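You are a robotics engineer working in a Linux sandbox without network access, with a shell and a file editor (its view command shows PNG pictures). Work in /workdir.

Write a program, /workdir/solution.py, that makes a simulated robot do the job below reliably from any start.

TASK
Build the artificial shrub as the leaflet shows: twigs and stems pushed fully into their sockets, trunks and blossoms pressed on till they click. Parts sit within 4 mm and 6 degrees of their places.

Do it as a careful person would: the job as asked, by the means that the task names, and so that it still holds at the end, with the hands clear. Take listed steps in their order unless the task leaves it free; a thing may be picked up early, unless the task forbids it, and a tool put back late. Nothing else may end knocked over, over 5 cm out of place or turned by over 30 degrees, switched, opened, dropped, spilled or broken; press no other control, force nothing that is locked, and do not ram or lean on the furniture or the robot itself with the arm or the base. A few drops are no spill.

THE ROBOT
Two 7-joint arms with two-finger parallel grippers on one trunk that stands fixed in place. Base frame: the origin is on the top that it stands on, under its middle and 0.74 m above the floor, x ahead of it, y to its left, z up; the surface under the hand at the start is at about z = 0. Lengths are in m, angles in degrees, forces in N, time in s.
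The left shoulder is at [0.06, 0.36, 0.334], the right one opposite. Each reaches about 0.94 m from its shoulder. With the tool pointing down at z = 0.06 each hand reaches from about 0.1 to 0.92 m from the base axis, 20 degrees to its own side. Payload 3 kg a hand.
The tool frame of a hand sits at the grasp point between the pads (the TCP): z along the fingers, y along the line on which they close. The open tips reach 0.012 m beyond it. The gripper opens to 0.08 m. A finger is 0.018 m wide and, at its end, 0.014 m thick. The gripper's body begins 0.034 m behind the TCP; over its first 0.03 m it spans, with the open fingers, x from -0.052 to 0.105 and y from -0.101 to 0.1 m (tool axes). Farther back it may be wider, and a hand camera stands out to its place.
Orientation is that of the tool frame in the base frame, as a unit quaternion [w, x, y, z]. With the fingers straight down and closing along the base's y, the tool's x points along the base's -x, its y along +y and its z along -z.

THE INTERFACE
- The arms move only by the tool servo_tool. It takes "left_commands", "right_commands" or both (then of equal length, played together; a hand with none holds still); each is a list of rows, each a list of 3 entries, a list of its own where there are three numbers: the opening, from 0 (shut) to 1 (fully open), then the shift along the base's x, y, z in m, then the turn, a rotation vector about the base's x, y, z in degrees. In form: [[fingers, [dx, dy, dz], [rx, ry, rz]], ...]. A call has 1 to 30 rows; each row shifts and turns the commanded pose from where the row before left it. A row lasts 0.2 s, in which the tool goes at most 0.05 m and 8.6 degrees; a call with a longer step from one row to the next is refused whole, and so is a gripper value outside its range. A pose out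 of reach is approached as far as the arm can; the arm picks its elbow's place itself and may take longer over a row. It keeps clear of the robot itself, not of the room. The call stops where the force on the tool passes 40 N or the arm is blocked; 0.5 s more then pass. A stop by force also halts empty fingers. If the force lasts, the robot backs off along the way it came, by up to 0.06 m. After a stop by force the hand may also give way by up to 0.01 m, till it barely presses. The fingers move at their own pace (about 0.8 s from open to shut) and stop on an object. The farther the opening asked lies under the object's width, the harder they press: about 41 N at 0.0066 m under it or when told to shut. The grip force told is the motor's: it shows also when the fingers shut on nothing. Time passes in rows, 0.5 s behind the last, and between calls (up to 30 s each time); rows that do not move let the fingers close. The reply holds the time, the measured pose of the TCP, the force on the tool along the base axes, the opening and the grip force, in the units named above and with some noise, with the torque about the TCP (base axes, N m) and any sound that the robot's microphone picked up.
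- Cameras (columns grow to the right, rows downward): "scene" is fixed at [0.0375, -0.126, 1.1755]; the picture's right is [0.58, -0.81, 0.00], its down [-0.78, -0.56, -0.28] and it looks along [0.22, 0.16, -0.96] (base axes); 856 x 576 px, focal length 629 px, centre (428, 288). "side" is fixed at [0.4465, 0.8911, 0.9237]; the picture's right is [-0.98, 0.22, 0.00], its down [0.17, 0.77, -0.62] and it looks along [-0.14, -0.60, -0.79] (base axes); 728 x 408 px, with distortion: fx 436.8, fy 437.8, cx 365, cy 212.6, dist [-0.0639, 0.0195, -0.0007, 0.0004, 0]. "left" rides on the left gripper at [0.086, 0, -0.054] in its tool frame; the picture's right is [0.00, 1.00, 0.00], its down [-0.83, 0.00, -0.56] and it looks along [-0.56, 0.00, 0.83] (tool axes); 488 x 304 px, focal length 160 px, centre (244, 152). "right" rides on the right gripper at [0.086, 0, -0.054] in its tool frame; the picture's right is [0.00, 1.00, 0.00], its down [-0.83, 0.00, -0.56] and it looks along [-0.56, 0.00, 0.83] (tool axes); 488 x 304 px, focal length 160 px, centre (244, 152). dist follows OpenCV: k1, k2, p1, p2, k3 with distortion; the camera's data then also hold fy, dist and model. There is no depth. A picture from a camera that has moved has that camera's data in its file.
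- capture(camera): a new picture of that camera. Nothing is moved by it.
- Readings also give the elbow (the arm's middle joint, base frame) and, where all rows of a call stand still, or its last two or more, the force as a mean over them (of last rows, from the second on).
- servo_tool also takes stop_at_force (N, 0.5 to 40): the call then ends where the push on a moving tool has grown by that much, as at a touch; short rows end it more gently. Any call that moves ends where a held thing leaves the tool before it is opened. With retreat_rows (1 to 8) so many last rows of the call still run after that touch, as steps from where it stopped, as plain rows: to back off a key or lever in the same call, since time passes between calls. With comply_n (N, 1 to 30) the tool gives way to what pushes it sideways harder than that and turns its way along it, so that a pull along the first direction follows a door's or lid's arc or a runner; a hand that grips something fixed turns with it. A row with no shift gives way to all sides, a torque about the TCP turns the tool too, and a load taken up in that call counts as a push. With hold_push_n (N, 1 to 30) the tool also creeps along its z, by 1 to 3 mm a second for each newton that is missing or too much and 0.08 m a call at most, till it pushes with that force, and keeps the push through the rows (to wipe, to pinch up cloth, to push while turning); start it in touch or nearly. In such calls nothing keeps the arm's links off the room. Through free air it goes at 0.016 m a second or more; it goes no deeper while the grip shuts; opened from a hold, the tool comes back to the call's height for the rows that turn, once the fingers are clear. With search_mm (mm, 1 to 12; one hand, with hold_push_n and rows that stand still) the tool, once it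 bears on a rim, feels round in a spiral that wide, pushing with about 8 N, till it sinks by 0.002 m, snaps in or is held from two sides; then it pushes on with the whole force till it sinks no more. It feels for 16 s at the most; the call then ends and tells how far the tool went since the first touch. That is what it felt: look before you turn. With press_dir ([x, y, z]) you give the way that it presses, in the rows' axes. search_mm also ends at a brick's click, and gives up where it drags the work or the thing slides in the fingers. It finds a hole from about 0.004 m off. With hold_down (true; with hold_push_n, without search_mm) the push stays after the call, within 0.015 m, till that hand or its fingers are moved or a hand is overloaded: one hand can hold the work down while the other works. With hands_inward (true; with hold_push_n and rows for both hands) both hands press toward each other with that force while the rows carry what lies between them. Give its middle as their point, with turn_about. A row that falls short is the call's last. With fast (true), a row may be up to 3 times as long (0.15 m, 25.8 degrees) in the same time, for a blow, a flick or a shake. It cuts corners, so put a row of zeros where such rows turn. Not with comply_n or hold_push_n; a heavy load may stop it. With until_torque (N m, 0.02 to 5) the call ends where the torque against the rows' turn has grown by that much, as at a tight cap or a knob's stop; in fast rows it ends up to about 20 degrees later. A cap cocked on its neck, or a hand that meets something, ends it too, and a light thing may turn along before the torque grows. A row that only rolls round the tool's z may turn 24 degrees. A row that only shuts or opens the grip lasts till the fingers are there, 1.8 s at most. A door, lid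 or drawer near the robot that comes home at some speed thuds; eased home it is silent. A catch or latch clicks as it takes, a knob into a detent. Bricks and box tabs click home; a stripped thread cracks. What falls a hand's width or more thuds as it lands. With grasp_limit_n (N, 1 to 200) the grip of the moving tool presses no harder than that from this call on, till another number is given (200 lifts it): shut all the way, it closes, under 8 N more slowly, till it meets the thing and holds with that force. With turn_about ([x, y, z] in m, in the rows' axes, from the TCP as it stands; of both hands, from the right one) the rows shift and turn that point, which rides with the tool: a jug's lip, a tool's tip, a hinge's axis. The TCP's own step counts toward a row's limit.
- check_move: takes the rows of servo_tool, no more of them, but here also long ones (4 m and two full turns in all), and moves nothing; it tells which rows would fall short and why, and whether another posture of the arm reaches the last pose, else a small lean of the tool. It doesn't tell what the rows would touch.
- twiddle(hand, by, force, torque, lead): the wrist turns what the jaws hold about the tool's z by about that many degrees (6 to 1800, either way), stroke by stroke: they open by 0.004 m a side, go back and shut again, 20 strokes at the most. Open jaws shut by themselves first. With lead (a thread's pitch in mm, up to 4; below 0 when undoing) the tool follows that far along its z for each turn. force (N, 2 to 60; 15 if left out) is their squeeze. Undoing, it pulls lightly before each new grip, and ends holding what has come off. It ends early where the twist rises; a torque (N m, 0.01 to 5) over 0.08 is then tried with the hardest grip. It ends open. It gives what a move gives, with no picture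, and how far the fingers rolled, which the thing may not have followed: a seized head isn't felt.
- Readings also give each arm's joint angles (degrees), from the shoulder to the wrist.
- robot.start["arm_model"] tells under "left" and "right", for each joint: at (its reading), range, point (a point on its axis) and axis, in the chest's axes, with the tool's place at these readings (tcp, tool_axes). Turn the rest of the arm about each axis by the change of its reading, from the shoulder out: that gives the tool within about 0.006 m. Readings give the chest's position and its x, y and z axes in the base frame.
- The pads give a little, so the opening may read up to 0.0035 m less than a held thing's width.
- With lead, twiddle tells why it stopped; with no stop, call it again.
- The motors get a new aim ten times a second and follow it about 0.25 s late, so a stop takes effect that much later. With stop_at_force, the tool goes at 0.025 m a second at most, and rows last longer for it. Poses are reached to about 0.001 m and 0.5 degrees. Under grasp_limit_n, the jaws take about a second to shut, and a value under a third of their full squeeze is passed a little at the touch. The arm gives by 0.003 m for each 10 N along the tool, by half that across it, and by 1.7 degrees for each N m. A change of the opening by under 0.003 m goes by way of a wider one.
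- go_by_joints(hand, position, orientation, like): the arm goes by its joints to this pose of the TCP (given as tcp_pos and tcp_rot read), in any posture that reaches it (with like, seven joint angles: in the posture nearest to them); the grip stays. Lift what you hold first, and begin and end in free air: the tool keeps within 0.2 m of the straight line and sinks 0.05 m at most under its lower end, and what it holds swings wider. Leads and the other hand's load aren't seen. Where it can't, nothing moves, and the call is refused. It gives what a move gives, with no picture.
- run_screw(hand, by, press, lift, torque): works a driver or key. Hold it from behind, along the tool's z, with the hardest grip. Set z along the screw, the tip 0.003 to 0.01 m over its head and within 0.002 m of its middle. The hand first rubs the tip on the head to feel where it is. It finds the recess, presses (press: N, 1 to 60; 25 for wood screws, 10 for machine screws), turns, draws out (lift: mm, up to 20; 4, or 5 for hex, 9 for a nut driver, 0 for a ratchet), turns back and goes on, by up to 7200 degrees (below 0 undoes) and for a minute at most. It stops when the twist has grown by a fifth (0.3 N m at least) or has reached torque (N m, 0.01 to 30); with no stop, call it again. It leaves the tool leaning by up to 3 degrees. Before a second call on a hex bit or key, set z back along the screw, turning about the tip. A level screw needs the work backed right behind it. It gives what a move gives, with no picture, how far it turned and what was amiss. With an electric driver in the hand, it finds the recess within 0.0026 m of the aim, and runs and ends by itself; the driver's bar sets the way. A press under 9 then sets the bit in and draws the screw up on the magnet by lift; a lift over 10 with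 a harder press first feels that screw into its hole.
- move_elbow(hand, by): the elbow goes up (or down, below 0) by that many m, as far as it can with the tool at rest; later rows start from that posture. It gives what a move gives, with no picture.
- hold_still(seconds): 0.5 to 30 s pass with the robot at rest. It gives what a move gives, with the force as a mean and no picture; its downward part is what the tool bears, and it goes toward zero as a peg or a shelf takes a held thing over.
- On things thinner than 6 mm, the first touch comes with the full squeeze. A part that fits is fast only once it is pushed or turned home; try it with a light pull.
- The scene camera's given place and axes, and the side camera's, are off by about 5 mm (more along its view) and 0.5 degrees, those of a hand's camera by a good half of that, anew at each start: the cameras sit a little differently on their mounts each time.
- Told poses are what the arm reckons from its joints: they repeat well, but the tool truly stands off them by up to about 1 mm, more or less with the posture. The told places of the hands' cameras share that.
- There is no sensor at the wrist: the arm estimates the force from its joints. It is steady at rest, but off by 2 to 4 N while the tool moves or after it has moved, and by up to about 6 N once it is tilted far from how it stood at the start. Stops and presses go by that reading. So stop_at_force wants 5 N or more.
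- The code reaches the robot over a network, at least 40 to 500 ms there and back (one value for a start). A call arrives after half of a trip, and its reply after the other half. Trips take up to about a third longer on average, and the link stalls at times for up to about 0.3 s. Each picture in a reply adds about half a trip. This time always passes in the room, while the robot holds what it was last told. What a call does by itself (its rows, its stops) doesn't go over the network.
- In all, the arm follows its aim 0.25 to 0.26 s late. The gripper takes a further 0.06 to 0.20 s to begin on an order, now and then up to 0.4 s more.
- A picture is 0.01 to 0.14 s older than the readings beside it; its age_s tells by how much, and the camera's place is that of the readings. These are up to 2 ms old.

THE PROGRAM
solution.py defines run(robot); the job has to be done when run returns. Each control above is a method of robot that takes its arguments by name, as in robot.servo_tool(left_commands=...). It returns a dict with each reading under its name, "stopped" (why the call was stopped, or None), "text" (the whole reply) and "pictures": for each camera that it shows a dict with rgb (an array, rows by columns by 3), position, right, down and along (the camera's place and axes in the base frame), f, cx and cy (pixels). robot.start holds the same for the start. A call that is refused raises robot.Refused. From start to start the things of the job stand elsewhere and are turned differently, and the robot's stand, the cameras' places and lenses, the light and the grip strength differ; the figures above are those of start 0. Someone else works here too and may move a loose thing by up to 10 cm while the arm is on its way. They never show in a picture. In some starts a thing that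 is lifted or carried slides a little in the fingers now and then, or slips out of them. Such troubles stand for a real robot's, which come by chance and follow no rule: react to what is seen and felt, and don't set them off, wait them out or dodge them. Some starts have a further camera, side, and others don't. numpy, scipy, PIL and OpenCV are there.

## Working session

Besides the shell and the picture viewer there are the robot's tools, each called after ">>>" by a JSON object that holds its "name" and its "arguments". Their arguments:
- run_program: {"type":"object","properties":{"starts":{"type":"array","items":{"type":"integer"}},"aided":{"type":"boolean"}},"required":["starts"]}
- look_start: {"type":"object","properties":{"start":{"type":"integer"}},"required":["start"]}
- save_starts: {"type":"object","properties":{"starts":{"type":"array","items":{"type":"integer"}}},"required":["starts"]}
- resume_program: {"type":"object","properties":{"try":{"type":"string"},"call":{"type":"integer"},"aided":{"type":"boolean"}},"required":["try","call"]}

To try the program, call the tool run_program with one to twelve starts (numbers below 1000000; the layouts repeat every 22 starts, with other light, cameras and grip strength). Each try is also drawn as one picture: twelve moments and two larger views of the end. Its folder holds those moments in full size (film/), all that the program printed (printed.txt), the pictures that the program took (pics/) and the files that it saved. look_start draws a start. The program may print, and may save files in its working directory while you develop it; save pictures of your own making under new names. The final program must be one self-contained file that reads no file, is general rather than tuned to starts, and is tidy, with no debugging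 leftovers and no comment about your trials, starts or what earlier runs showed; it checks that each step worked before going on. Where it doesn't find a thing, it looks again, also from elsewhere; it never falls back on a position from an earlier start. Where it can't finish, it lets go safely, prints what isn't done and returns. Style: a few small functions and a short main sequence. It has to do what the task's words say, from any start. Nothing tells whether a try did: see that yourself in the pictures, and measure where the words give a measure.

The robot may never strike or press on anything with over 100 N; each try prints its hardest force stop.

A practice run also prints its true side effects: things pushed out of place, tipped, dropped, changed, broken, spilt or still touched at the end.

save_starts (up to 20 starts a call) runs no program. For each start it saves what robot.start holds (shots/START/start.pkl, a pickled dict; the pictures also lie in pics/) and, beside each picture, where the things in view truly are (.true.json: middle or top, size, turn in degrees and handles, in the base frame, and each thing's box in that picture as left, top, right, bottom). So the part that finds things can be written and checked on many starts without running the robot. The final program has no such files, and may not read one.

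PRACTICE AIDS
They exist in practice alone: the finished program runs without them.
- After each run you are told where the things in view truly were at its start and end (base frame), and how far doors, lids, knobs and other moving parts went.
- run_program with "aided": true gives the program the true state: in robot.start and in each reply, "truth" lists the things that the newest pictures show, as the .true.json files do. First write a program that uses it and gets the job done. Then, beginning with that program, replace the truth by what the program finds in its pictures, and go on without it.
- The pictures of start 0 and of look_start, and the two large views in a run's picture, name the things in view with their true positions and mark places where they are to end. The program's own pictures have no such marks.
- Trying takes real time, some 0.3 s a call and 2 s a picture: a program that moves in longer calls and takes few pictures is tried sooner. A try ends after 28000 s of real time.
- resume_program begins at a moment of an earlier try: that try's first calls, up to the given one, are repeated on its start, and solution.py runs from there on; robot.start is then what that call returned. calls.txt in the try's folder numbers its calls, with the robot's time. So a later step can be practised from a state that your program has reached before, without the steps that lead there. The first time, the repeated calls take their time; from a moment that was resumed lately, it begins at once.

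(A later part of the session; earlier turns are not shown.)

```bash
cd /workdir; cat src/6_cell.py src/7_planning.py
```

```text
# ---------------------------------------------------------------- looking round

PARK = np.array([-80.0, -20, 0, 115, 0, 85, 0])
SURVEY = (0.55, 0.1), (0.36, 0.1), (0.17, 0.1), (0.36, 0.34), (0.55, 0.34), (0.55, 0.58), (0.36, 0.58), (0.17, 0.62)
ABOVE_ALL = 0.265
DIRECTIONS = np.array([(turn(Z, heading) @ turn(Y, -rise))[:3, 0] for rise in (48, 60, 72, 84) for heading in range(0, 360, 20)])
# How far a thing may be off, in mm and degrees: one that stands on the table, one that only slides on it, one in its seat.
STANDING = (4, 4, 0.01), (0.001, 0.001, 4)
SLIDING = (4, 4, 0.01), (0.001, 0.001, 0.2)
SEATED = (0.5, 0.5, 1), (3, 3, 5)


def aimed(eye, target, roll):
    """Pose of a camera at the eye that looks at the target."""
    along = unit(target - eye)
    right = unit(np.cross(along, Z + 0.001 * X))
    pose = shift(*eye)
    pose[:3, :3] = np.c_[right, np.cross(along, right), along]
    return pose @ turn(Z, roll)


def turn_to_slot(planter, views):
    """Turn the planter till its slot runs the way that the edges on the boss do, and covers the dark patch there."""
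    def light(pose):
        slot = carry(pose, fill(SLOT, 0.001))[None]
        return sum(sample(view.logs(), view.project(slot)[0]).mean() for view in views)

    grid, vote = np.mgrid[-0.012:0.012:0.00025, -0.012:0.012:0.00025], 0
    top = carry(planter.at(), np.dstack([*grid, np.full(grid[0].shape, SLOT[0, 2])]))
    for view in views:
        patch = cv2.GaussianBlur(sample(np.exp(view.logs()), view.project(top)[0]).mean(2), (0, 0), 2)
        slopes = np.dstack(np.gradient(patch))[np.hypot(*grid) < 0.009] @ (1, 1j)
        accord = np.average(np.exp(4j * np.angle(slopes)), weights=abs(slopes) ** 2 + 1e-9)
        vote += accord * abs(accord) ** 5
    planter.local = min((planter.local @ turn(Z, np.degrees(np.angle(vote)) / 4 + spin) for spin in (0, 90)), key=light)
    log('slot', np.degrees(np.arctan2(*planter.local[1::-1, 0])))  #dbg


class Cell:
    """The robot and all that it knows of the things on its table."""

    def __init__(self, robot):
        self.robot, self.things, self.views, self.cleared = robot, [], [], False
        self.arms = [Arm(robot, 'left'), Arm(robot, 'right')]

    def other(self, arm):
        return self.arms[arm is self.arms[0]]

    def all(self, kind):
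        return [thing for thing in self.things if thing.kind == kind]

    def loose(self, *kinds):
        return [thing for thing in self.things if thing.kind in kinds and not thing.parent]

    def missing(self, kinds):
        return [kind for kind in kinds for _ in range(STOCK[kind] - len(self.all(kind)))]

    def obstacles(self, arm, without=None, also=(), floor=0.0, other_stays=False):
        """What the arm has to keep clear of. The other arm counts as parked, unless it stays or holds something."""
        other = self.other(arm)
        clouds = [thing.cloud() for thing in [*self.things, *also] if thing not in (without, arm.load)]
        balls = other.all_balls(other.joints if other_stays or other.load else PARK, berth=0.036)
        return Obstacles(np.vstack(clouds + [-Z]), np.vstack([POLE + (0, 0, 0, 0.009), balls]), floor)

    def snap(self, arm):
        reply = self.robot.capture(camera=arm.name)
        view = View(reply['pictures'][arm.name], arm, self.arms)
        keep(self, view, reply)  #dbg
        return view

    def park(self, arm):
        """Fold an empty arm out of the way. Its hand keeps up, clear of what may have fallen on the table."""
        if not arm.load and np.abs(arm.joints - PARK).max() > 12:
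            balls = placed(arm.pose, arm.own_balls())
            floor = np.clip((balls[:, 2] - balls[:, 3]).min() - 0.03, 0, 0.12) if self.things else ABOVE_ALL
            arm.travel(PARK, self.obstacles(arm, floor=floor, other_stays=True))

    def look_from(self, arm, eyes, target, obstacles, dip=14):
        """A view of the target from the first of the eyes that the hand's camera gets to, or None."""
        patience = 4
        for eye in eyes:
            poses = [aimed(eye, target, roll) @ turn(X, -dip) @ inverse(arm.camera.local) for roll in range(0, 360, 45)]
            plan = cheapest(arm.plan([pose], arm.own_balls(), obstacles, 0.012) for pose in poses) if patience else None
            if plan:
                try:
                    arm.travel(plan.posture, obstacles, effort=300)
                    return self.snap(arm)
                except NoWay:
                    log('  look: no way')  #dbg
                    patience -= 1
        return None

    def look_round(self, target, distance):
        """Views of a place from above and from different sides, by each hand."""
        views = []
        for arm in self.arms[::-1]:
            self.park(self.other(arm))
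            obstacles, directions = self.obstacles(arm), DIRECTIONS
            for _ in range(3):
                directions = sorted(directions, key=lambda d: angle(d, arm.camera.at()[:3, 3] - target))
                views.append(self.look_from(arm, [target + distance * d for d in directions], target, obstacles))
                directions = [d for d in directions if angle(d, arm.camera.at()[:3, 3] - target) > 45]
        return list(filter(None, views))

    def fly_over(self):
        """Views of the whole table from above, each time from somewhat different places."""
        self.views, stray = [], 0.05 if self.things else 0.02
        for arm in self.arms:
            if not self.things:
                arm.glide(shift(z=max(ABOVE_ALL + 0.095 - arm.pose[2, 3], 0)) @ arm.pose)
            elif arm.pose[2, 3] < ABOVE_ALL + 0.095:
                self.park(arm)
        for arm in self.arms:
            self.park(self.other(arm))
            side, views, obstacles = np.sign(arm.shoulder[1]), [], self.obstacles(arm, floor=ABOVE_ALL)
            for x, y in SURVEY[::int(side)] + RANDOM.uniform(-stray, stray, (len(SURVEY), 2)):
                target = np.array([0.6 * x + 0.13, side * (0.7 * y + 0.1), 0])
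                views.append(self.look_from(arm, [np.array([x, side * y, z]) for z in (0.41, 0.5)], target, obstacles, 0))
            if not any(views):
                raise Trouble(f'the {arm.name} hand gets no view of the table')
            self.views += filter(None, views)
            arm.grey = np.median(np.vstack([view.table_logs() for view in views if view]), axis=0)

    def find(self, *kinds, least_share=CLEAR):
        if self.missing(kinds):
            self.things += Volume(self.views, self.things).pick_out(self.missing(kinds), least_share)

    def find_planter(self):
        """Find the planter. If it was moved, what is built on it has moved along."""
        if not self.all('planter'):
            self.find('planter')
            if not self.all('planter'):
                raise Trouble('the planter is not to be seen')
            return self.calibrate(self.views, (7, 5, 4, 3, 2))
        planter = self.all('planter')[0]
        if settle(nearest(self.views, planter), planter, self.things, spread=SLIDING) < FAIR:
            moved = Volume(self.views, []).best_shift(planter.with_riders(self.things)) @ planter.local
            settle(nearest(self.views, planter), planter, self.things, [moved @ turn(Z, spin) for spin in (0, 15, -15, 30, -30)], STANDING)

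    def calibrate(self, views, reaches):
        """Find how the cameras sit on the hands, from how the things look in the views."""
        free = {thing: STANDING if thing.stands() else (3, 5) for thing in self.loose(*STOCK) if thing.kind != 'leaflet'}
        share = fit(views, list(free), self.things, {**free, **{arm.camera: (5, 0.4) for arm in self.arms}}, reaches)
        log('calibrated %.2f' % share, *[(arm.camera.local[:3, 3] * 1000).round(1) for arm in self.arms])  #dbg

    def check_seats(self):
        """Note which parts have come out of their seats, in part or altogether."""
        for thing in [thing for thing in self.things if thing.seat]:
            before = thing.local
            share = settle(nearest(self.views, thing), thing, self.things, spins_of(thing) * (thing.kind in LEAFY), SEATED)
            log('  seat', thing.kind, '%.2f' % share, (twist_of(inverse(thing.home) @ thing.local) * ([1000] * 3 + [57] * 3)).round(1))  #dbg
            if share > CLEAR and thing.kind in LEAFY and not thing.is_home() and thing.with_riders(self.things) == [thing]:
                thing.loosen()
            elif share < PLAIN and thing in self.things and (strays := Volume(self.views, self.things).pick_out([thing.kind], FAIR)):
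                self.things = [other for other in self.things if other not in thing.with_riders(self.things)] + strays
            elif share < CLEAR or thing.kind not in LEAFY:
                thing.local = before

    def survey(self):
        """Look over the table: check what is known, and find what is not."""
        self.fly_over()
        self.find_planter()
        for thing in self.loose(*STOCK.keys() - {'planter', 'leaflet'}):
            if settle(nearest(self.views, thing), thing, self.things, spread=STANDING if thing.stands() else (4, 6)) < CLEAR:
                self.things.remove(thing)
        self.check_seats()
        for least_share in (CLEAR, FAIR, FAIR):
            self.find('twig', 'ring', 'stem', 'blossom', least_share=least_share)
            self.find('twig block', 'stem block', 'trunk block', 'lower', 'upper', 'leaflet', least_share=least_share)
        if open_seats(self.things, 'lower'):
            planter = self.all('planter')[0]
            close = self.look_round(carry(planter.at(), SLOT.mean(0)), 0.17)
            self.calibrate(self.views + close, (3, 2, 2))
            turn_to_slot(planter, close)


# ---------------------------------------------------------------- planning

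Grasp = namedtuple('Grasp', 'pose width cost')
Pick = namedtuple('Pick', 'cost thing arm grasp posture seat', defaults=[None])
ALL_ROUND, ACROSS, ALONG = range(0, 360, 15), (0, 180), (90, 270)
ASKEW = [heading + off for heading in ALONG for off in (15, -15, 30, -30)]
# Where each part may be held: the height, how far the TCP stays short of the axis, the headings, and the width there.
# By its top a part can be put in. Held askew it is only carried; held by its foot it is passed to the other hand.
HANDLES = {
    'top': {'ring': [(0.018, 0, ALL_ROUND, 0.055)],
            'lower': [(0.095, 0, ALONG, 0.0206)],
            'twig': [(0.133, 0, ALONG, 0.0235), (0.137, 0, ALONG, 0.027)],
            'upper': [(0.07, 0, ALL_ROUND, 0.015), (0.074, 0.005, ALL_ROUND, 0.015), (0.072, 0.008, ALONG, 0.015)],
            'stem': [(0.081, 0, ALL_ROUND, 0.01), (0.081, 0.005, ALL_ROUND, 0.01)],
            'blossom': [(0.019, 0, ALL_ROUND, 0.044)]},
    'askew': {'lower': [(0.097, 0, ASKEW, 0.0235)]},
    'foot': {'lower': [(0.025, 0.004, ALL_ROUND, 0.023), (0.01, 0.004, ACROSS, 0.008), (0.01, 0.004, ALONG, 0.013)],
             'twig': [(0.032, 0.004, ALL_ROUND, 0.012)],
             'upper': [(0.004, 0.005, ALONG, 0.013), (0.004, 0.005, ACROSS, 0.008), (0.026, 0.005, ALL_ROUND, 0.018)],
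             'stem': [(0.032, 0.005, ALL_ROUND, 0.012)],
             'blossom': [(0.001, 0.004, ALL_ROUND, 0.023)]}}
# The handles with the tilts of the hand against the part's axis, in the order in which they are tried.
BY_TOP = [('top', tilts) for tilts in ((0, 15), (30,), (45,), (60,))]
ANYHOW = BY_TOP + [('askew', (0, 15, 30, 45, 60)), ('foot', (90, 105, 120)), ('foot', (135, 150, 165, 180)),
                   ('top', (75, 90)), ('foot', (45, 60, 75))]
EXTRA_OPENING, APPROACH, RUN_UP, MARGIN = 0.02, 0.055, 0.03, 0.003


def backed(pose, distance):
    return pose @ shift(z=-distance)


def bulk(kind, pose):
    """How wide the part is where the fingers pass on their way to this grasp."""
    x, y, z = carry(inverse(pose), CLOUDS[kind]).T
    return 2 * abs(y[(abs(x) < 0.0105) & (z < 0.0125)]).max()


@functools.cache
def grasp_families(kind, end, tilts):
    """The grasps at this end of a part with the hand tilted so, in families that are alike at the seat."""
    families = {}
    for rank, (height, short, headings, width) in enumerate(HANDLES[end].get(kind, ())):
        def pose_at(heading, tilt):
            return backed(shift(z=height) @ turn(Z, heading) @ DOWN @ turn(Y, tilt), short)

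        balls, handle = hand_balls(width), bulk(kind, pose_at(headings[0], 0)) if end == 'top' else width
        for heading, tilt in itertools.product(headings, {*tilts, *np.negative(tilts)} - {-180}):
            pose = pose_at(heading, tilt)
            body = placed(pose, balls[balls[:, 2] < -0.03])
            if bulk(kind, pose) < handle + 0.004 and gap_between(body, part_balls(kind)) > -0.002:
                key = rank, tilt, heading % 180 * (kind in KEYED and end == 'top')
                families.setdefault(key, []).append(Grasp(pose, width, abs(tilt) / 50 * (end != 'foot') + rank))
    return list(families.values())


def way_up(thing):
    """The shift that frees a part from where it stands."""
    pose = thing.at()
    in_hole = thing.sunk or pose[2, 3] > 0.004 and pose[2, 2] > 0.9
    return shift(*(0.028 * pose[:3, 2] if in_hole else 0.012 * Z))


def best_pick(arm, thing, family, obstacles):
    """The best way to take a part with a grasp of this family, or None."""
    tools = thing.at() @ np.array([grasp.pose for grasp in family])
    balls, picks = hand_balls(family[0].width + EXTRA_OPENING), []
    room = obstacles.gap(placed(tools, balls))
    for i in np.argsort(-room + RANDOM.uniform(0, 0.004, len(tools))):
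        tool, grasp = tools[i], family[i]
        if len(picks) == 4 or room[i] < MARGIN or any(a is arm and np.abs(g.pose - grasp.pose).max() < 0.2 for a, g in thing.tried):
            continue
        away = backed(way_up(thing) @ tool, APPROACH)
        plan = arm.plan([backed(tool, APPROACH), tool, way_up(thing) @ tool, away], balls, obstacles, MARGIN)
        if plan and obstacles.gap(placed(away @ inverse(grasp.pose), part_balls(thing.kind))) > 0:
            picks.append(Pick(plan.cost + grasp.cost, thing, arm, grasp, plan.posture))
    return cheapest(picks)


def easiest_pick(cell, thing, tiers, arms=None, also=()):
    """A way to take a part with a grasp of the first tier that has one, or None."""
    obstacles = {arm: cell.obstacles(arm, thing, also) for arm in arms or cell.arms}
    picks = (cheapest(best_pick(arm, thing, family, obstacles[arm]) for arm in obstacles
                      for family in grasp_families(thing.kind, *tier)) for tier in tiers)
    return next(filter(None, picks), None)


def place_plan(arm, kind, seat, grasp, obstacles, margin=MARGIN):
    """The best way to put a part that is held so into its seat, tagged with the part's spin, or None."""
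    depth, balls, plans = JOINTS[kind].depth, hand_balls(grasp.width + EXTRA_OPENING), []
    for spin in ACROSS if kind in KEYED else ALL_ROUND:
        poses = [seat.at() @ turn(Z, spin) @ shift(z=z) @ grasp.pose for z in (depth + RUN_UP, depth, 0)]
        plans.append(arm.plan(poses + [backed(poses[-1], APPROACH)], balls, obstacles, margin - 0.003 * (kind == 'ring'), spin))
    return cheapest(plans)


def choose(cell, things, tiers=BY_TOP):
    """The pick and seat for the next step, with the hand as little tilted as can be.

    Where there is a choice of parts, the hardest seat comes first.
    """
    kind = things[0].kind
    seats, found = open_seats(cell.things, kind), []
    obstacles = {(arm, thing): cell.obstacles(arm, thing) for arm in cell.arms for thing in things}
    for tier in tiers:
        options = {seat: [] for seat in seats}
        for arm, family in itertools.product(cell.arms, grasp_families(kind, *tier) if seats else ()):
            pick = cheapest(best_pick(arm, thing, family, obstacles[arm, thing]) for thing in things)
            for seat in seats if pick else ():
                if plan := place_plan(arm, kind, seat, pick.grasp, obstacles[arm, pick.thing]):
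                    options[seat].append(pick._replace(cost=pick.cost + plan.cost, seat=seat))
        found += [cheapest(options[seat]) for seat in seats if options[seat]]
        seats = [seat for seat in seats if not options[seat]]
    return max(found, key=lambda pick: pick.cost, default=None)


def hemmed_in(cell):
    """The loose parts that would be hard to get at beside the finished shrub."""
    middle = cell.all('planter')[0].at()[:3, 3]
    ghosts = [Thing(ghost.kind, ghost.at() @ turn(Z, spin) @ np.diag((1.2, 1.2, 1.1, 1)))
              for ghost in yet_to_come(cell.things) for spin in (0, 45, 90)]
    near = [thing for thing in cell.loose(*PARTS) if np.linalg.norm(thing.at()[:3, 3] - middle) < 0.3]
    return [thing for thing in near if not easiest_pick(cell, thing, BY_TOP[:2], also=ghosts)
            and (easiest_pick(cell, thing, BY_TOP[:2]) or not easiest_pick(cell, thing, BY_TOP[2:], also=ghosts))]


def free_spots(cell, arm):
    """Places on the table within the arm's reach that have room round them, the best first."""
    middle = cell.all('planter')[0].at()[:3, 3]
    spots = np.mgrid[0.12:0.6:0.03, -0.48:0.5:0.03].reshape(2, -1).T + (0, middle[1])
    points = np.vstack([thing.cloud() for thing in cell.things + yet_to_come(cell.things) if thing is not arm.load])
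    room = cKDTree(points[:, :2]).query(spots)[0]
    for foot in [a.shoulder for a in cell.arms] + [POLE[0]]:
        room = np.minimum(room, np.linalg.norm(spots - foot[:2], axis=1) - 0.13)
    merit = np.minimum(room, 0.11) - 0.1 * np.linalg.norm(spots - middle[:2], axis=1)
    return [spots[i] for i in np.argsort(-merit) if room[i] > 0.05 and np.linalg.norm(spots[i] - arm.shoulder[:2]) < 0.85]


def aside_plans(cell, arm):
    """Ways to set the load down on the table, tagged with the tool's pose: upright, else with the hand pointing down."""
    obstacles, spots, balls = cell.obstacles(arm), free_spots(cell, arm), hand_balls(arm.width + EXTRA_OPENING)
    lowest = min(carry(DOWN @ arm.held(), CORNERS[arm.load.kind])[:, 2].min(), -0.016)
    for tool, spot in itertools.product((inverse(arm.held()), shift(z=-lowest) @ DOWN), spots):
        tools = [shift(*spot) @ turn(Z, spin) @ tool for spin in ALL_ROUND[::2]]
        if plan := cheapest(arm.plan([shift(z=RUN_UP) @ t, t, backed(t, APPROACH)], balls, obstacles, MARGIN, t) for t in tools):
            yield plan


def offer_plans(cell, arm):
    """Ways to hold the load out toward the other arm, high over the table, the best first."""
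    obstacles, side = cell.obstacles(arm), np.sign(arm.shoulder[1])
    poses = [shift(0.42, 0, 0.42) @ turn(X, side * lean) @ turn(Z, spin) for lean in (50, 90) for spin in ALL_ROUND[::3]]
    plans = [arm.plan([pose @ inverse(arm.held())], arm.own_balls(), obstacles, 0.03) for pose in poses]
    return sorted(filter(None, plans), key=lambda plan: plan.cost)
```

```bash
cd /workdir; cat src/8_job.py; cat dev/b.sh dev/final.sh dev/hooks.py
```

```text
# ---------------------------------------------------------------- handling

SQUEEZE = {'ring': 15, 'blossom': 20}
CLICK_FORCE = {'lower': 22, 'upper': 22, 'blossom': 8}
TOUCH_FORCE = 4.5
# Offsets at which a joint is tried: in mm toward the hand's camera and across, and a turn in degrees.
PROBES = ((0, 0, 0), (1.2, 0, 0), (-1.2, 0, 0), (0, 1.1, 0), (0, -1.1, 0), (0.6, 0, 2.5), (-0.6, 0, -2.5), (2.4, 0, 0),
          (-2.4, 0, 0), (1.4, 1.6, 0), (-1.4, -1.6, 0), (1.4, -1.6, 0), (-1.4, 1.6, 0))
# How far, in mm and degrees, each thing may be off its place on the shrub, and a part off its place in the fingers.
LEEWAY = {'planter': ((1, 1, 0.01), (0.01, 0.01, 0.2)), 'lower': (0.15, 0.15), 'upper': (0.15, 0.15), 'stem': (0.3, 3)}
IN_HAND = (0.2, 0.2, 0.2), (0.5, 1, 1)
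# How a part may have slid in the fingers, in the tool frame.
SLIDES = ([turn(Y, degrees) for degrees in (12, -12, 25, -25, 40, -40)]
          + [shift(x, 0, z) for x, z in ((0, 0.007), (0, 0.014), (0, -0.007), (0.007, 0), (-0.007, 0))])


def look_at_loose(cell, views, thing):
    if settle(views, thing, cell.things, spread=((2, 2, 0.3), (0.5, 0.5, 3)) if thing.stands() else (1.5, 2)) < PLAIN:
        raise Trouble(f'the {thing.kind} is not where it was')
    check(cell, thing, 'loose')  #dbg


def look_at_load(cell, arm):
    """A view of the load, which may have slid in the fingers or out of them."""
    view, thing = cell.snap(arm), arm.load
    before, thing.local, arm.grip.local = thing.local, arm.held(), np.eye(4)
    guesses = [slide @ thing.local for slide in SLIDES] + spins_of(thing)[:4]
    if arm.width < 0.003 or settle([view], thing, cell.things, guesses, (2, 3), enough=0.38) < PLAIN:
        thing.local = before
        raise Trouble(f'the {thing.kind} is not in the fingers as it was')
    slid = twist_of(thing.local @ inverse(before))
    log('  in hand', (slid * ([1000] * 3 + [57] * 3)).round(1))  #dbg
    check(cell, thing, 'held')  #dbg
    if np.linalg.norm(slid[:3]) < 0.002 and np.linalg.norm(slid[3:]) < 0.06:
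        thing.local = before
    return view


def look_at_seated(cell, arm, thing):
    share = settle([cell.snap(arm)], thing, cell.things, spins_of(thing) * (thing.kind in LEAFY), SEATED)
    log('  seated %.2f' % share, (twist_of(inverse(thing.home) @ thing.local) * ([1000] * 3 + [57] * 3)).round(1))  #dbg
    check(cell, thing, 'seated')  #dbg
    if share < FAINT or not thing.is_home():
        thing.local = thing.home
        raise Trouble(f'the {thing.kind} is not seen in its seat')


def pick_up(cell, pick):
    """Take a part from where it stands, or from the other hand."""
    _, thing, arm, grasp, posture, _ = pick
    other = cell.other(arm)
    log('PICK', thing.kind, thing.at()[:3, 3].round(3), arm.name, 'tilt %.0f' % np.degrees(np.arctan2(-grasp.pose[2, 0], -grasp.pose[2, 2])), 'h %.0f' % (1000 * grasp.pose[2, 3]), 'cost %.1f' % pick.cost, pick.seat and pick.seat.at()[:3, 2].round(1))  #dbg
    cell.park(other)
    arm.set_fingers(grasp.width + EXTRA_OPENING)
    thing.tried.append((arm, grasp))
    arm.travel(posture, cell.obstacles(arm))
    views = [cell.snap(arm)]
    look_at_loose(cell, views, thing)
    arm.glide(backed(thing.at() @ grasp.pose, 0.04))
    arm.glide(thing.at() @ grasp.pose, 0.012)
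    look_at_loose(cell, views + [cell.snap(arm)], thing)
    arm.set_fingers(0, grasp_limit_n=SQUEEZE.get(thing.kind, 40))
    log('  width', arm.width, 'F', arm.force)  #dbg
    if abs(arm.width - grasp.width) > 0.005:
        raise Trouble(f'the fingers did not close on the {thing.kind} as they should')
    lifted, held = way_up(thing) @ arm.at(), inverse(arm.at()) @ thing.at()
    thing.local = shift(y=-(held @ grasp.pose)[1, 3]) @ held
    thing.parent, thing.sunk, arm.load, arm.grip.local = arm.grip, 0, thing, np.eye(4)
    if other.load:
        let_go(other)
        cell.park(other)
    else:
        arm.glide(lifted, 0.008)
        arm.glide(backed(lifted, APPROACH), 0.02)
    look_at_load(cell, arm)


def let_go(arm):
    """Open the fingers and draw the hand back."""
    if arm.load and arm.load.parent is arm.grip:
        arm.load.loosen()
    arm.load = None
    arm.set_fingers(arm.width + EXTRA_OPENING)
    arm.glide(backed(arm.at(), APPROACH), 0.015)


def measure(cell, views, arm, seat):
    """Find where the load and its seat are."""
    hosts = [frame for frame, _ in seat.parent.chain()]
    free = {arm.grip: IN_HAND, **{host: LEEWAY[host.kind] for host in hosts}}
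    share = fit(views, [arm.load] + hosts, cell.things, free, (4, 3, 2, 2))
    offset = inverse(seat.at()) @ arm.load.at()  #dbg
    log('  measured %.2f' % share, (offset[:3, 3] * 1000).round(1), 'tilt %.1f' % angle(offset[:3, 2], Z), 'grip', (twist_of(arm.grip.local) * ([1000] * 3 + [57] * 3)).round(1))  #dbg
    check(cell, arm.load, 'measured', views, seat.parent)  #dbg
    if share < PLAIN:
        raise Trouble(f'the {arm.load.kind} and its seat are not seen well')


def height_over(seat, thing):
    return (inverse(seat.at()) @ thing.at())[2, 3]


def press_home(arm, seat):
    """Push the load along its seat's axis, step by step. Tells whether it went all the way, and clicked if it should."""
    kind, inward, force_before = arm.load.kind, -seat.at()[:3, 2], arm.force
    depth, told = JOINTS[kind].depth, height_over(seat, arm.load) - arm.lag() @ inward
    for goal in [depth - 0.001, depth - 0.003, depth - 0.005, *np.arange(0.003, -0.012, -0.0015)]:
        clicked = 'snap' in arm.servo(inward * (told - goal), rows=int((told - goal) / 0.0025) + 1)['text']
        force = max((force_before - arm.force) @ inward, STIFFNESS * arm.lag() @ inward)
        told, height = goal, height_over(seat, arm.load)
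        log('    push to %.1f F %.1f lag %.1f' % (height * 1000, (force_before - arm.force) @ inward, 1000 * arm.lag() @ inward))  #dbg
        if clicked or force > (CLICK_FORCE.get(kind, TOUCH_FORCE) if height < 0.004 else TOUCH_FORCE) or height < -0.004:
            break
    log('  ended at %.1f' % (height * 1000), 'F %.1f' % force, clicked)  #dbg
    return clicked if kind in CLICK_FORCE else abs(height) < 0.004 and force > TOUCH_FORCE


def put_in(cell, arm, seat):
    """Bring the load to its seat, line it up by sight, and push it home; feel round for the hole if it is missed."""
    thing, depth, obstacles = arm.load, JOINTS[arm.load.kind].depth, cell.obstacles(arm)
    plan = place_plan(arm, thing.kind, seat, Grasp(inverse(arm.held()), arm.width, 0), obstacles, MARGIN - 0.003)
    if not plan:
        raise Trouble(f'the {thing.kind} cannot be brought to its seat as it is held')

    def line_up(gap, probe=(0, 0, 0)):
        pose = seat.at() @ turn(Z, plan.tag + probe[2]) @ shift(z=depth + gap)
        toward_camera = np.degrees(np.arctan2(*carry(inverse(pose), arm.camera.at()[:3, 3])[1::-1]))
        arm.glide(pose @ shift(*carry(turn(Z, toward_camera), (*probe[:2], 0)) / 1000) @ inverse(arm.held()), 0.012)

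    arm.travel(plan.posture, obstacles)
    views = [look_at_load(cell, arm)]
    if settle(views, cell.all('planter')[0], cell.things, spread=SLIDING, enough=0) < PLAIN:
        raise Trouble('the planter is not where it was')
    for gap in (0.012, 0.004):
        measure(cell, views, arm, seat)
        line_up(gap)
        views.append(cell.snap(arm))
    for probe in PROBES:
        measure(cell, views, arm, seat)
        line_up(0.003, probe)
        if press_home(arm, seat):
            thing.mount(seat, plan.tag)
            let_go(arm)
            return look_at_seated(cell, arm, thing)
        arm.glide(shift(*seat.at()[:3, 2] * (depth + 0.005 - height_over(seat, thing))) @ arm.at(), 0.004)
        views = [look_at_load(cell, arm)]
    line_up(RUN_UP)
    raise Trouble(f'the {thing.kind} does not go home')


def set_aside(cell, arm, suits=lambda thing: True):
    """Set the load down on a free spot of the table, one that suits if there is any."""
    thing, plans = arm.load, list(itertools.islice(aside_plans(cell, arm), 12))
    if not plans:
        raise Trouble(f'there is no place to set the {thing.kind} down')
    plan = next((plan for plan in plans if suits(Thing(thing.kind, plan.tag @ arm.held()))), plans[0])
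    log('ASIDE', thing.kind, (plan.tag @ arm.held())[:3, 2:].T.round(3).tolist(), len(plans))  #dbg
    arm.travel(plan.posture, cell.obstacles(arm))
    arm.glide(shift(z=RUN_UP - 0.005) @ plan.tag)
    arm.servo((plan.tag[2, 3] - 0.001 - arm.pose[2, 3]) * Z, rows=12, stop_at_force=8)
    thing.tried, thing.moves = [], thing.moves + 1
    let_go(arm)
    look_at_loose(cell, [cell.snap(arm)], thing)


def hand_over(cell, giver):
    """Pass the load to the other hand, which takes it by its top. Returns that hand's arm."""
    thing, taker = giver.load, cell.other(giver)
    for plan in offer_plans(cell, giver)[:5]:
        giver.travel(plan.posture, cell.obstacles(giver))
        look_at_load(cell, giver)
        if pick := easiest_pick(cell, thing, BY_TOP[:2], [taker]):
            pick_up(cell, pick)
            return taker
    raise Trouble(f'the {thing.kind} cannot be passed to the other hand')


def move_aside(cell, thing, suits=lambda thing: True):
    """Stand a loose part on a free spot. Tells whether it could be got at."""
    pick = easiest_pick(cell, thing, ANYHOW)
    if pick:
        pick_up(cell, pick)
        by_foot = pick.grasp.pose[2, 3] < HANDLES['top'][thing.kind][0][0] - 0.01
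        set_aside(cell, hand_over(cell, pick.arm) if by_foot else pick.arm, suits)
    return bool(pick)


# ---------------------------------------------------------------- the job

SETBACKS = 16


def make_way(cell, wanted):
    """Give a part that cannot be taken straight to its seat a better place, or else a neighbour that is in the way."""
    def distance(thing):
        return min(np.linalg.norm((thing.at() - other.at())[:3, 3]) for other in wanted)

    def suits(moved):
        return moved.kind != wanted[0].kind or choose(cell, [moved], BY_TOP[:2])

    for thing in sorted(cell.loose(*PARTS), key=lambda thing: distance(thing) + 0.1 * thing.moves):
        if distance(thing) < 0.2 and thing.moves < 4 and move_aside(cell, thing, suits):
            return
    for thing in wanted:
        thing.tried = []
    raise Trouble(f'no {wanted[0].kind} can be got at')


def add_part(cell, kind):
    """Put the next part of this kind on the shrub, or do what has to come before that."""
    if kind == 'twig' and not cell.cleared:
        for thing in hemmed_in(cell):
            move_aside(cell, thing)
        cell.cleared = True
    parts = cell.loose(kind)
    if not parts:
        raise Trouble(f'no loose {kind} is to be seen')
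    pick = choose(cell, parts)
    if not pick:
        return make_way(cell, parts)
    pick_up(cell, pick)
    put_in(cell, pick.arm, pick.seat)


def empty_hands(cell):
    """Set down what the hands still hold, and open fingers that have closed on something else."""
    for arm in sorted(cell.arms, key=lambda arm: bool(arm.load)):
        if arm.load:
            arm.set_fingers(0)
        if arm.load and arm.width > 0.003:
            cell.park(cell.other(arm))
            set_aside(cell, arm)
        elif arm.load:
            cell.things.remove(arm.load)
            arm.load = None
            arm.set_fingers(EXTRA_OPENING)
        elif not arm.opening:
            let_go(arm)


def still_to_do(cell):
    """The kinds of the parts that the shrub lacks, in the leaflet's order."""
    return [ghost.kind for ghost in yet_to_come(cell.things)] if cell.things else list(PARTS)


def build(cell):
    """Go through the leaflet's steps. Look over everything before that, after it, and after each setback."""
    for setbacks in range(SETBACKS):
        try:
            empty_hands(cell)
            cell.survey()
            if not still_to_do(cell):
                return
            if setbacks < 2 and (missing := cell.missing([*PARTS, 'leaflet'])):
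                raise Trouble(f'no {missing[0]} is to be seen')
            for _ in range(30):
                if still_to_do(cell):
                    checkpoint(cell)  #dbg
                    add_part(cell, still_to_do(cell)[0])
        except Trouble as trouble:
            print(f'Setback: {trouble}.')


def stand_clear(cell):
    try:
        empty_hands(cell)
        for arm in sorted(cell.arms, key=lambda arm: arm.pose[2, 3]):
            cell.park(arm)
    except Trouble as trouble:
        print(f'The hands stay where they are: {trouble}.')
        for arm in cell.arms:
            arm.set_fingers(arm.width + EXTRA_OPENING, stop_at_force=40)


def run(robot):
    cell = Cell(robot)  #final
    cell = restore(robot)  #dbg
    build(cell)
    stand_clear(cell)
    print(f'Not put on: {", ".join(still_to_do(cell))}.' if still_to_do(cell) else 'The shrub is built.')
#!/bin/bash
# dev build; optional: run folder and checkpoint number to resume from, then extra files
cd /workdir; cat src/*.py dev/aid.py dev/hooks.py | grep -v '#final$' > solution.py
if [ -n "$1" ] && [ "$1" != - ]; then python3 - "$1" "$2" <<'P'
import sys,zlib,base64,pickle
b=open('/workdir/runs/%s/ck%02d.pkl'%(sys.argv[1],int(sys.argv[2])),'rb').read()
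open('/workdir/solution.py','a').write('RESUME=%r\n'%base64.b64encode(zlib.compress(b))); print('resume at call',pickle.loads(b)['calls'])
P
fi
shift; shift; [ -n "$1" ] && cat "$@" >> solution.py
python3 -c "import ast;ast.parse(open('solution.py').read())"
#!/bin/bash
# final build
cd /workdir; cat src/*.py | grep -v '#dbg$' | sed 's/  #final$//' > solution.py
python3 -c "import ast;ast.parse(open('solution.py').read())"; grep -n 'log(\|check(\|keep(\|#dbg' solution.py | grep -v 'np.log'; wc solution.py
# ---- development hooks
import os, io, base64, zlib
KIND2={**KIND,**{k:k for k in('twig block','stem block','trunk block','leaflet')}}
STATE={'n':0,'truth':[],'calls':0,'ck':0}
class Counter:
    def __init__(s,robot): s.r=robot; s.start=robot.start; s.Refused=robot.Refused
    def __getattr__(s,name):
        f=getattr(s.r,name)
        def g(**k):
            rep=f(**k); STATE['calls']+=1; STATE['clock']=rep.get('clock',STATE.get('clock',0))
            t=extra_text(rep)
            if name!='capture' and name!='check_move' and ('heard' in t or rep.get('stopped') or 'reach' in t): log('      reply',name,t[:200])
            return rep
        return g
def keep(cell,view,reply):
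    view.truth=reply.get('truth',[]); STATE['truth']=view.truth; STATE['last']=view; STATE['n']+=1; view.n=STATE['n']
def true_of(thing,truth):
    c=thing.at()[:3,3]+thing.at()[:3,2]*HEIGHT.get(thing.kind,0)/2
    t=min((t for t in truth if KIND2.get(t['name'])==thing.kind),key=lambda t:np.linalg.norm(t['centre']-c),default=None)
    return '' if not t else '%s err %s tilt %.0f/%d'%(thing.kind,((c-t['centre'])*1000).round(1),angle(thing.at()[:3,2],Z),t['tilt'])
def overlay2(v,wanted,things,centre,half=50,k=4):
    c=v.project(centre)[0]; o=np.round(np.clip(c,0,v.size)-half); M=np.array([[k,0,-k*(o[0]-.5)-.5],[0,k,-k*(o[1]-.5)-.5]])
    im=cv2.warpAffine((255*(v.image[...,::-1]/255)**.55).astype(np.uint8),M,(2*half*k,)*2,flags=cv2.INTER_CUBIC)
    for th,col,ol in v.outlines(wanted,things):
        for p in v.project(carry(th.at(v),ol[:,:3]))[0]: cv2.circle(im,tuple(((p-o)*k).astype(int)),1,(255,255,0) if th is wanted[0] else (0,255,255),-1)
    return im
def check(cell,thing,tag,views=None,host=None):
    views=(views or [STATE['last']])[-2:]; truth=[t for v in views for t in v.truth]
    if truth: log('      ',tag,true_of(thing,truth),'|',true_of(host,truth) if host else '')
    ims=[overlay2(v,[thing]+([host] if host else []),cell.things,thing.at(v)[:3,3]+thing.at(v)[:3,2]*(.012 if host else HEIGHT[thing.kind]/2),*((50,4) if host else(100,2))) for v in views]
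    cv2.imwrite('v%03d_%s.jpg'%(STATE['n'],thing.kind),np.hstack(ims))
def state_of(cell):
    grips=[a.grip for a in cell.arms]
    ix=lambda p:None if p is None else ('arm',grips.index(p)) if p in grips else cell.things.index(p)
    return dict(things=[(t.kind,t.local,ix(t.parent),t.sunk,t.seat and [i for i,s in enumerate(JOINTS[t.kind][1]) if s is t.seat.local][0],t.home,t.moves) for t in cell.things],cleared=cell.cleared,
        arms=[(a.camera.local,a.grey,a.opening) for a in cell.arms],model=cell.robot.start['arm_model'],chest=cell.robot.start['chest position'],calls=STATE['calls'],n=STATE['n'],ck=STATE['ck'],joints=[a.joints for a in cell.arms])
def checkpoint(cell):
    STATE['ck']+=1; pickle.dump(state_of(cell),open('ck%02d.pkl'%STATE['ck'],'wb')); log('CHECKPOINT',STATE['ck'],'call',STATE['calls'])
    if STATE['ck']==1: log('things',len(cell.things),'missing',cell.missing(STOCK))
RESUME=None
def restore(robot):
    robot=Counter(robot)
    if not RESUME: return Cell(robot)
    return rebuild(robot,pickle.loads(zlib.decompress(base64.b64decode(RESUME))))
def rebuild(robot,S):
    pic=dict(position=[0,0,0],right=X,down=Y,along=Z)
    robot.start={**robot.start,'arm_model':S['model'],'chest position':S['chest'],'pictures':dict(left=pic,right=pic)}; cell=Cell(robot); STATE.update(calls=S['calls'],n=S['n'],ck=S['ck']-1)
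    for a,(c,g,o) in zip(cell.arms,S['arms']): a.camera.local,a.grey,a.opening=c,g,o
    cell.things=[Thing(k,l) for k,l,*_ in S['things']]
    cell.cleared=S['cleared']; cell.survey=lambda:delattr(cell,'survey')
    for t,(k,l,p,sunk,seat,home,moves) in zip(cell.things,S['things']):
        t.parent=None if p is None else cell.arms[p[1]].grip if isinstance(p,tuple) else cell.things[p]; t.sunk,t.home,t.moves=sunk,home,moves
        if isinstance(p,tuple): cell.arms[p[1]].load=t
        if seat is not None: t.seat=Frame(JOINTS[k][1][seat],t.parent)
    return cell
import builtins
def log(*a):
    with open('log.txt','a') as f: builtins.print('%4.0f #%d'%(STATE.get('clock',0),STATE['calls']),*a,file=f)
def print(*a): log(*a); builtins.print(*a)
def dump_views(cell,views,name):
    V=[dict(png=cv2.imencode('.png',v.image.astype(np.uint8))[1],arm=v.arm.name,f=v.focal,c=v.centre,balls=v.balls,tools={a.name:p for a,(p,s) in v.tools.items()},truth=v.truth) for v in views]
    pickle.dump((state_of(cell),V),open(name,'wb'))
_fly=Cell.fly_over
def _fly2(s):
    _fly(s); STATE['sv']=STATE.get('sv',0)+1; dump_views(s,s.views,'sv%02d.pkl'%STATE['sv']); log('SURVEY',STATE['sv'],len(s.views),'views')
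Cell.fly_over=_fly2
```

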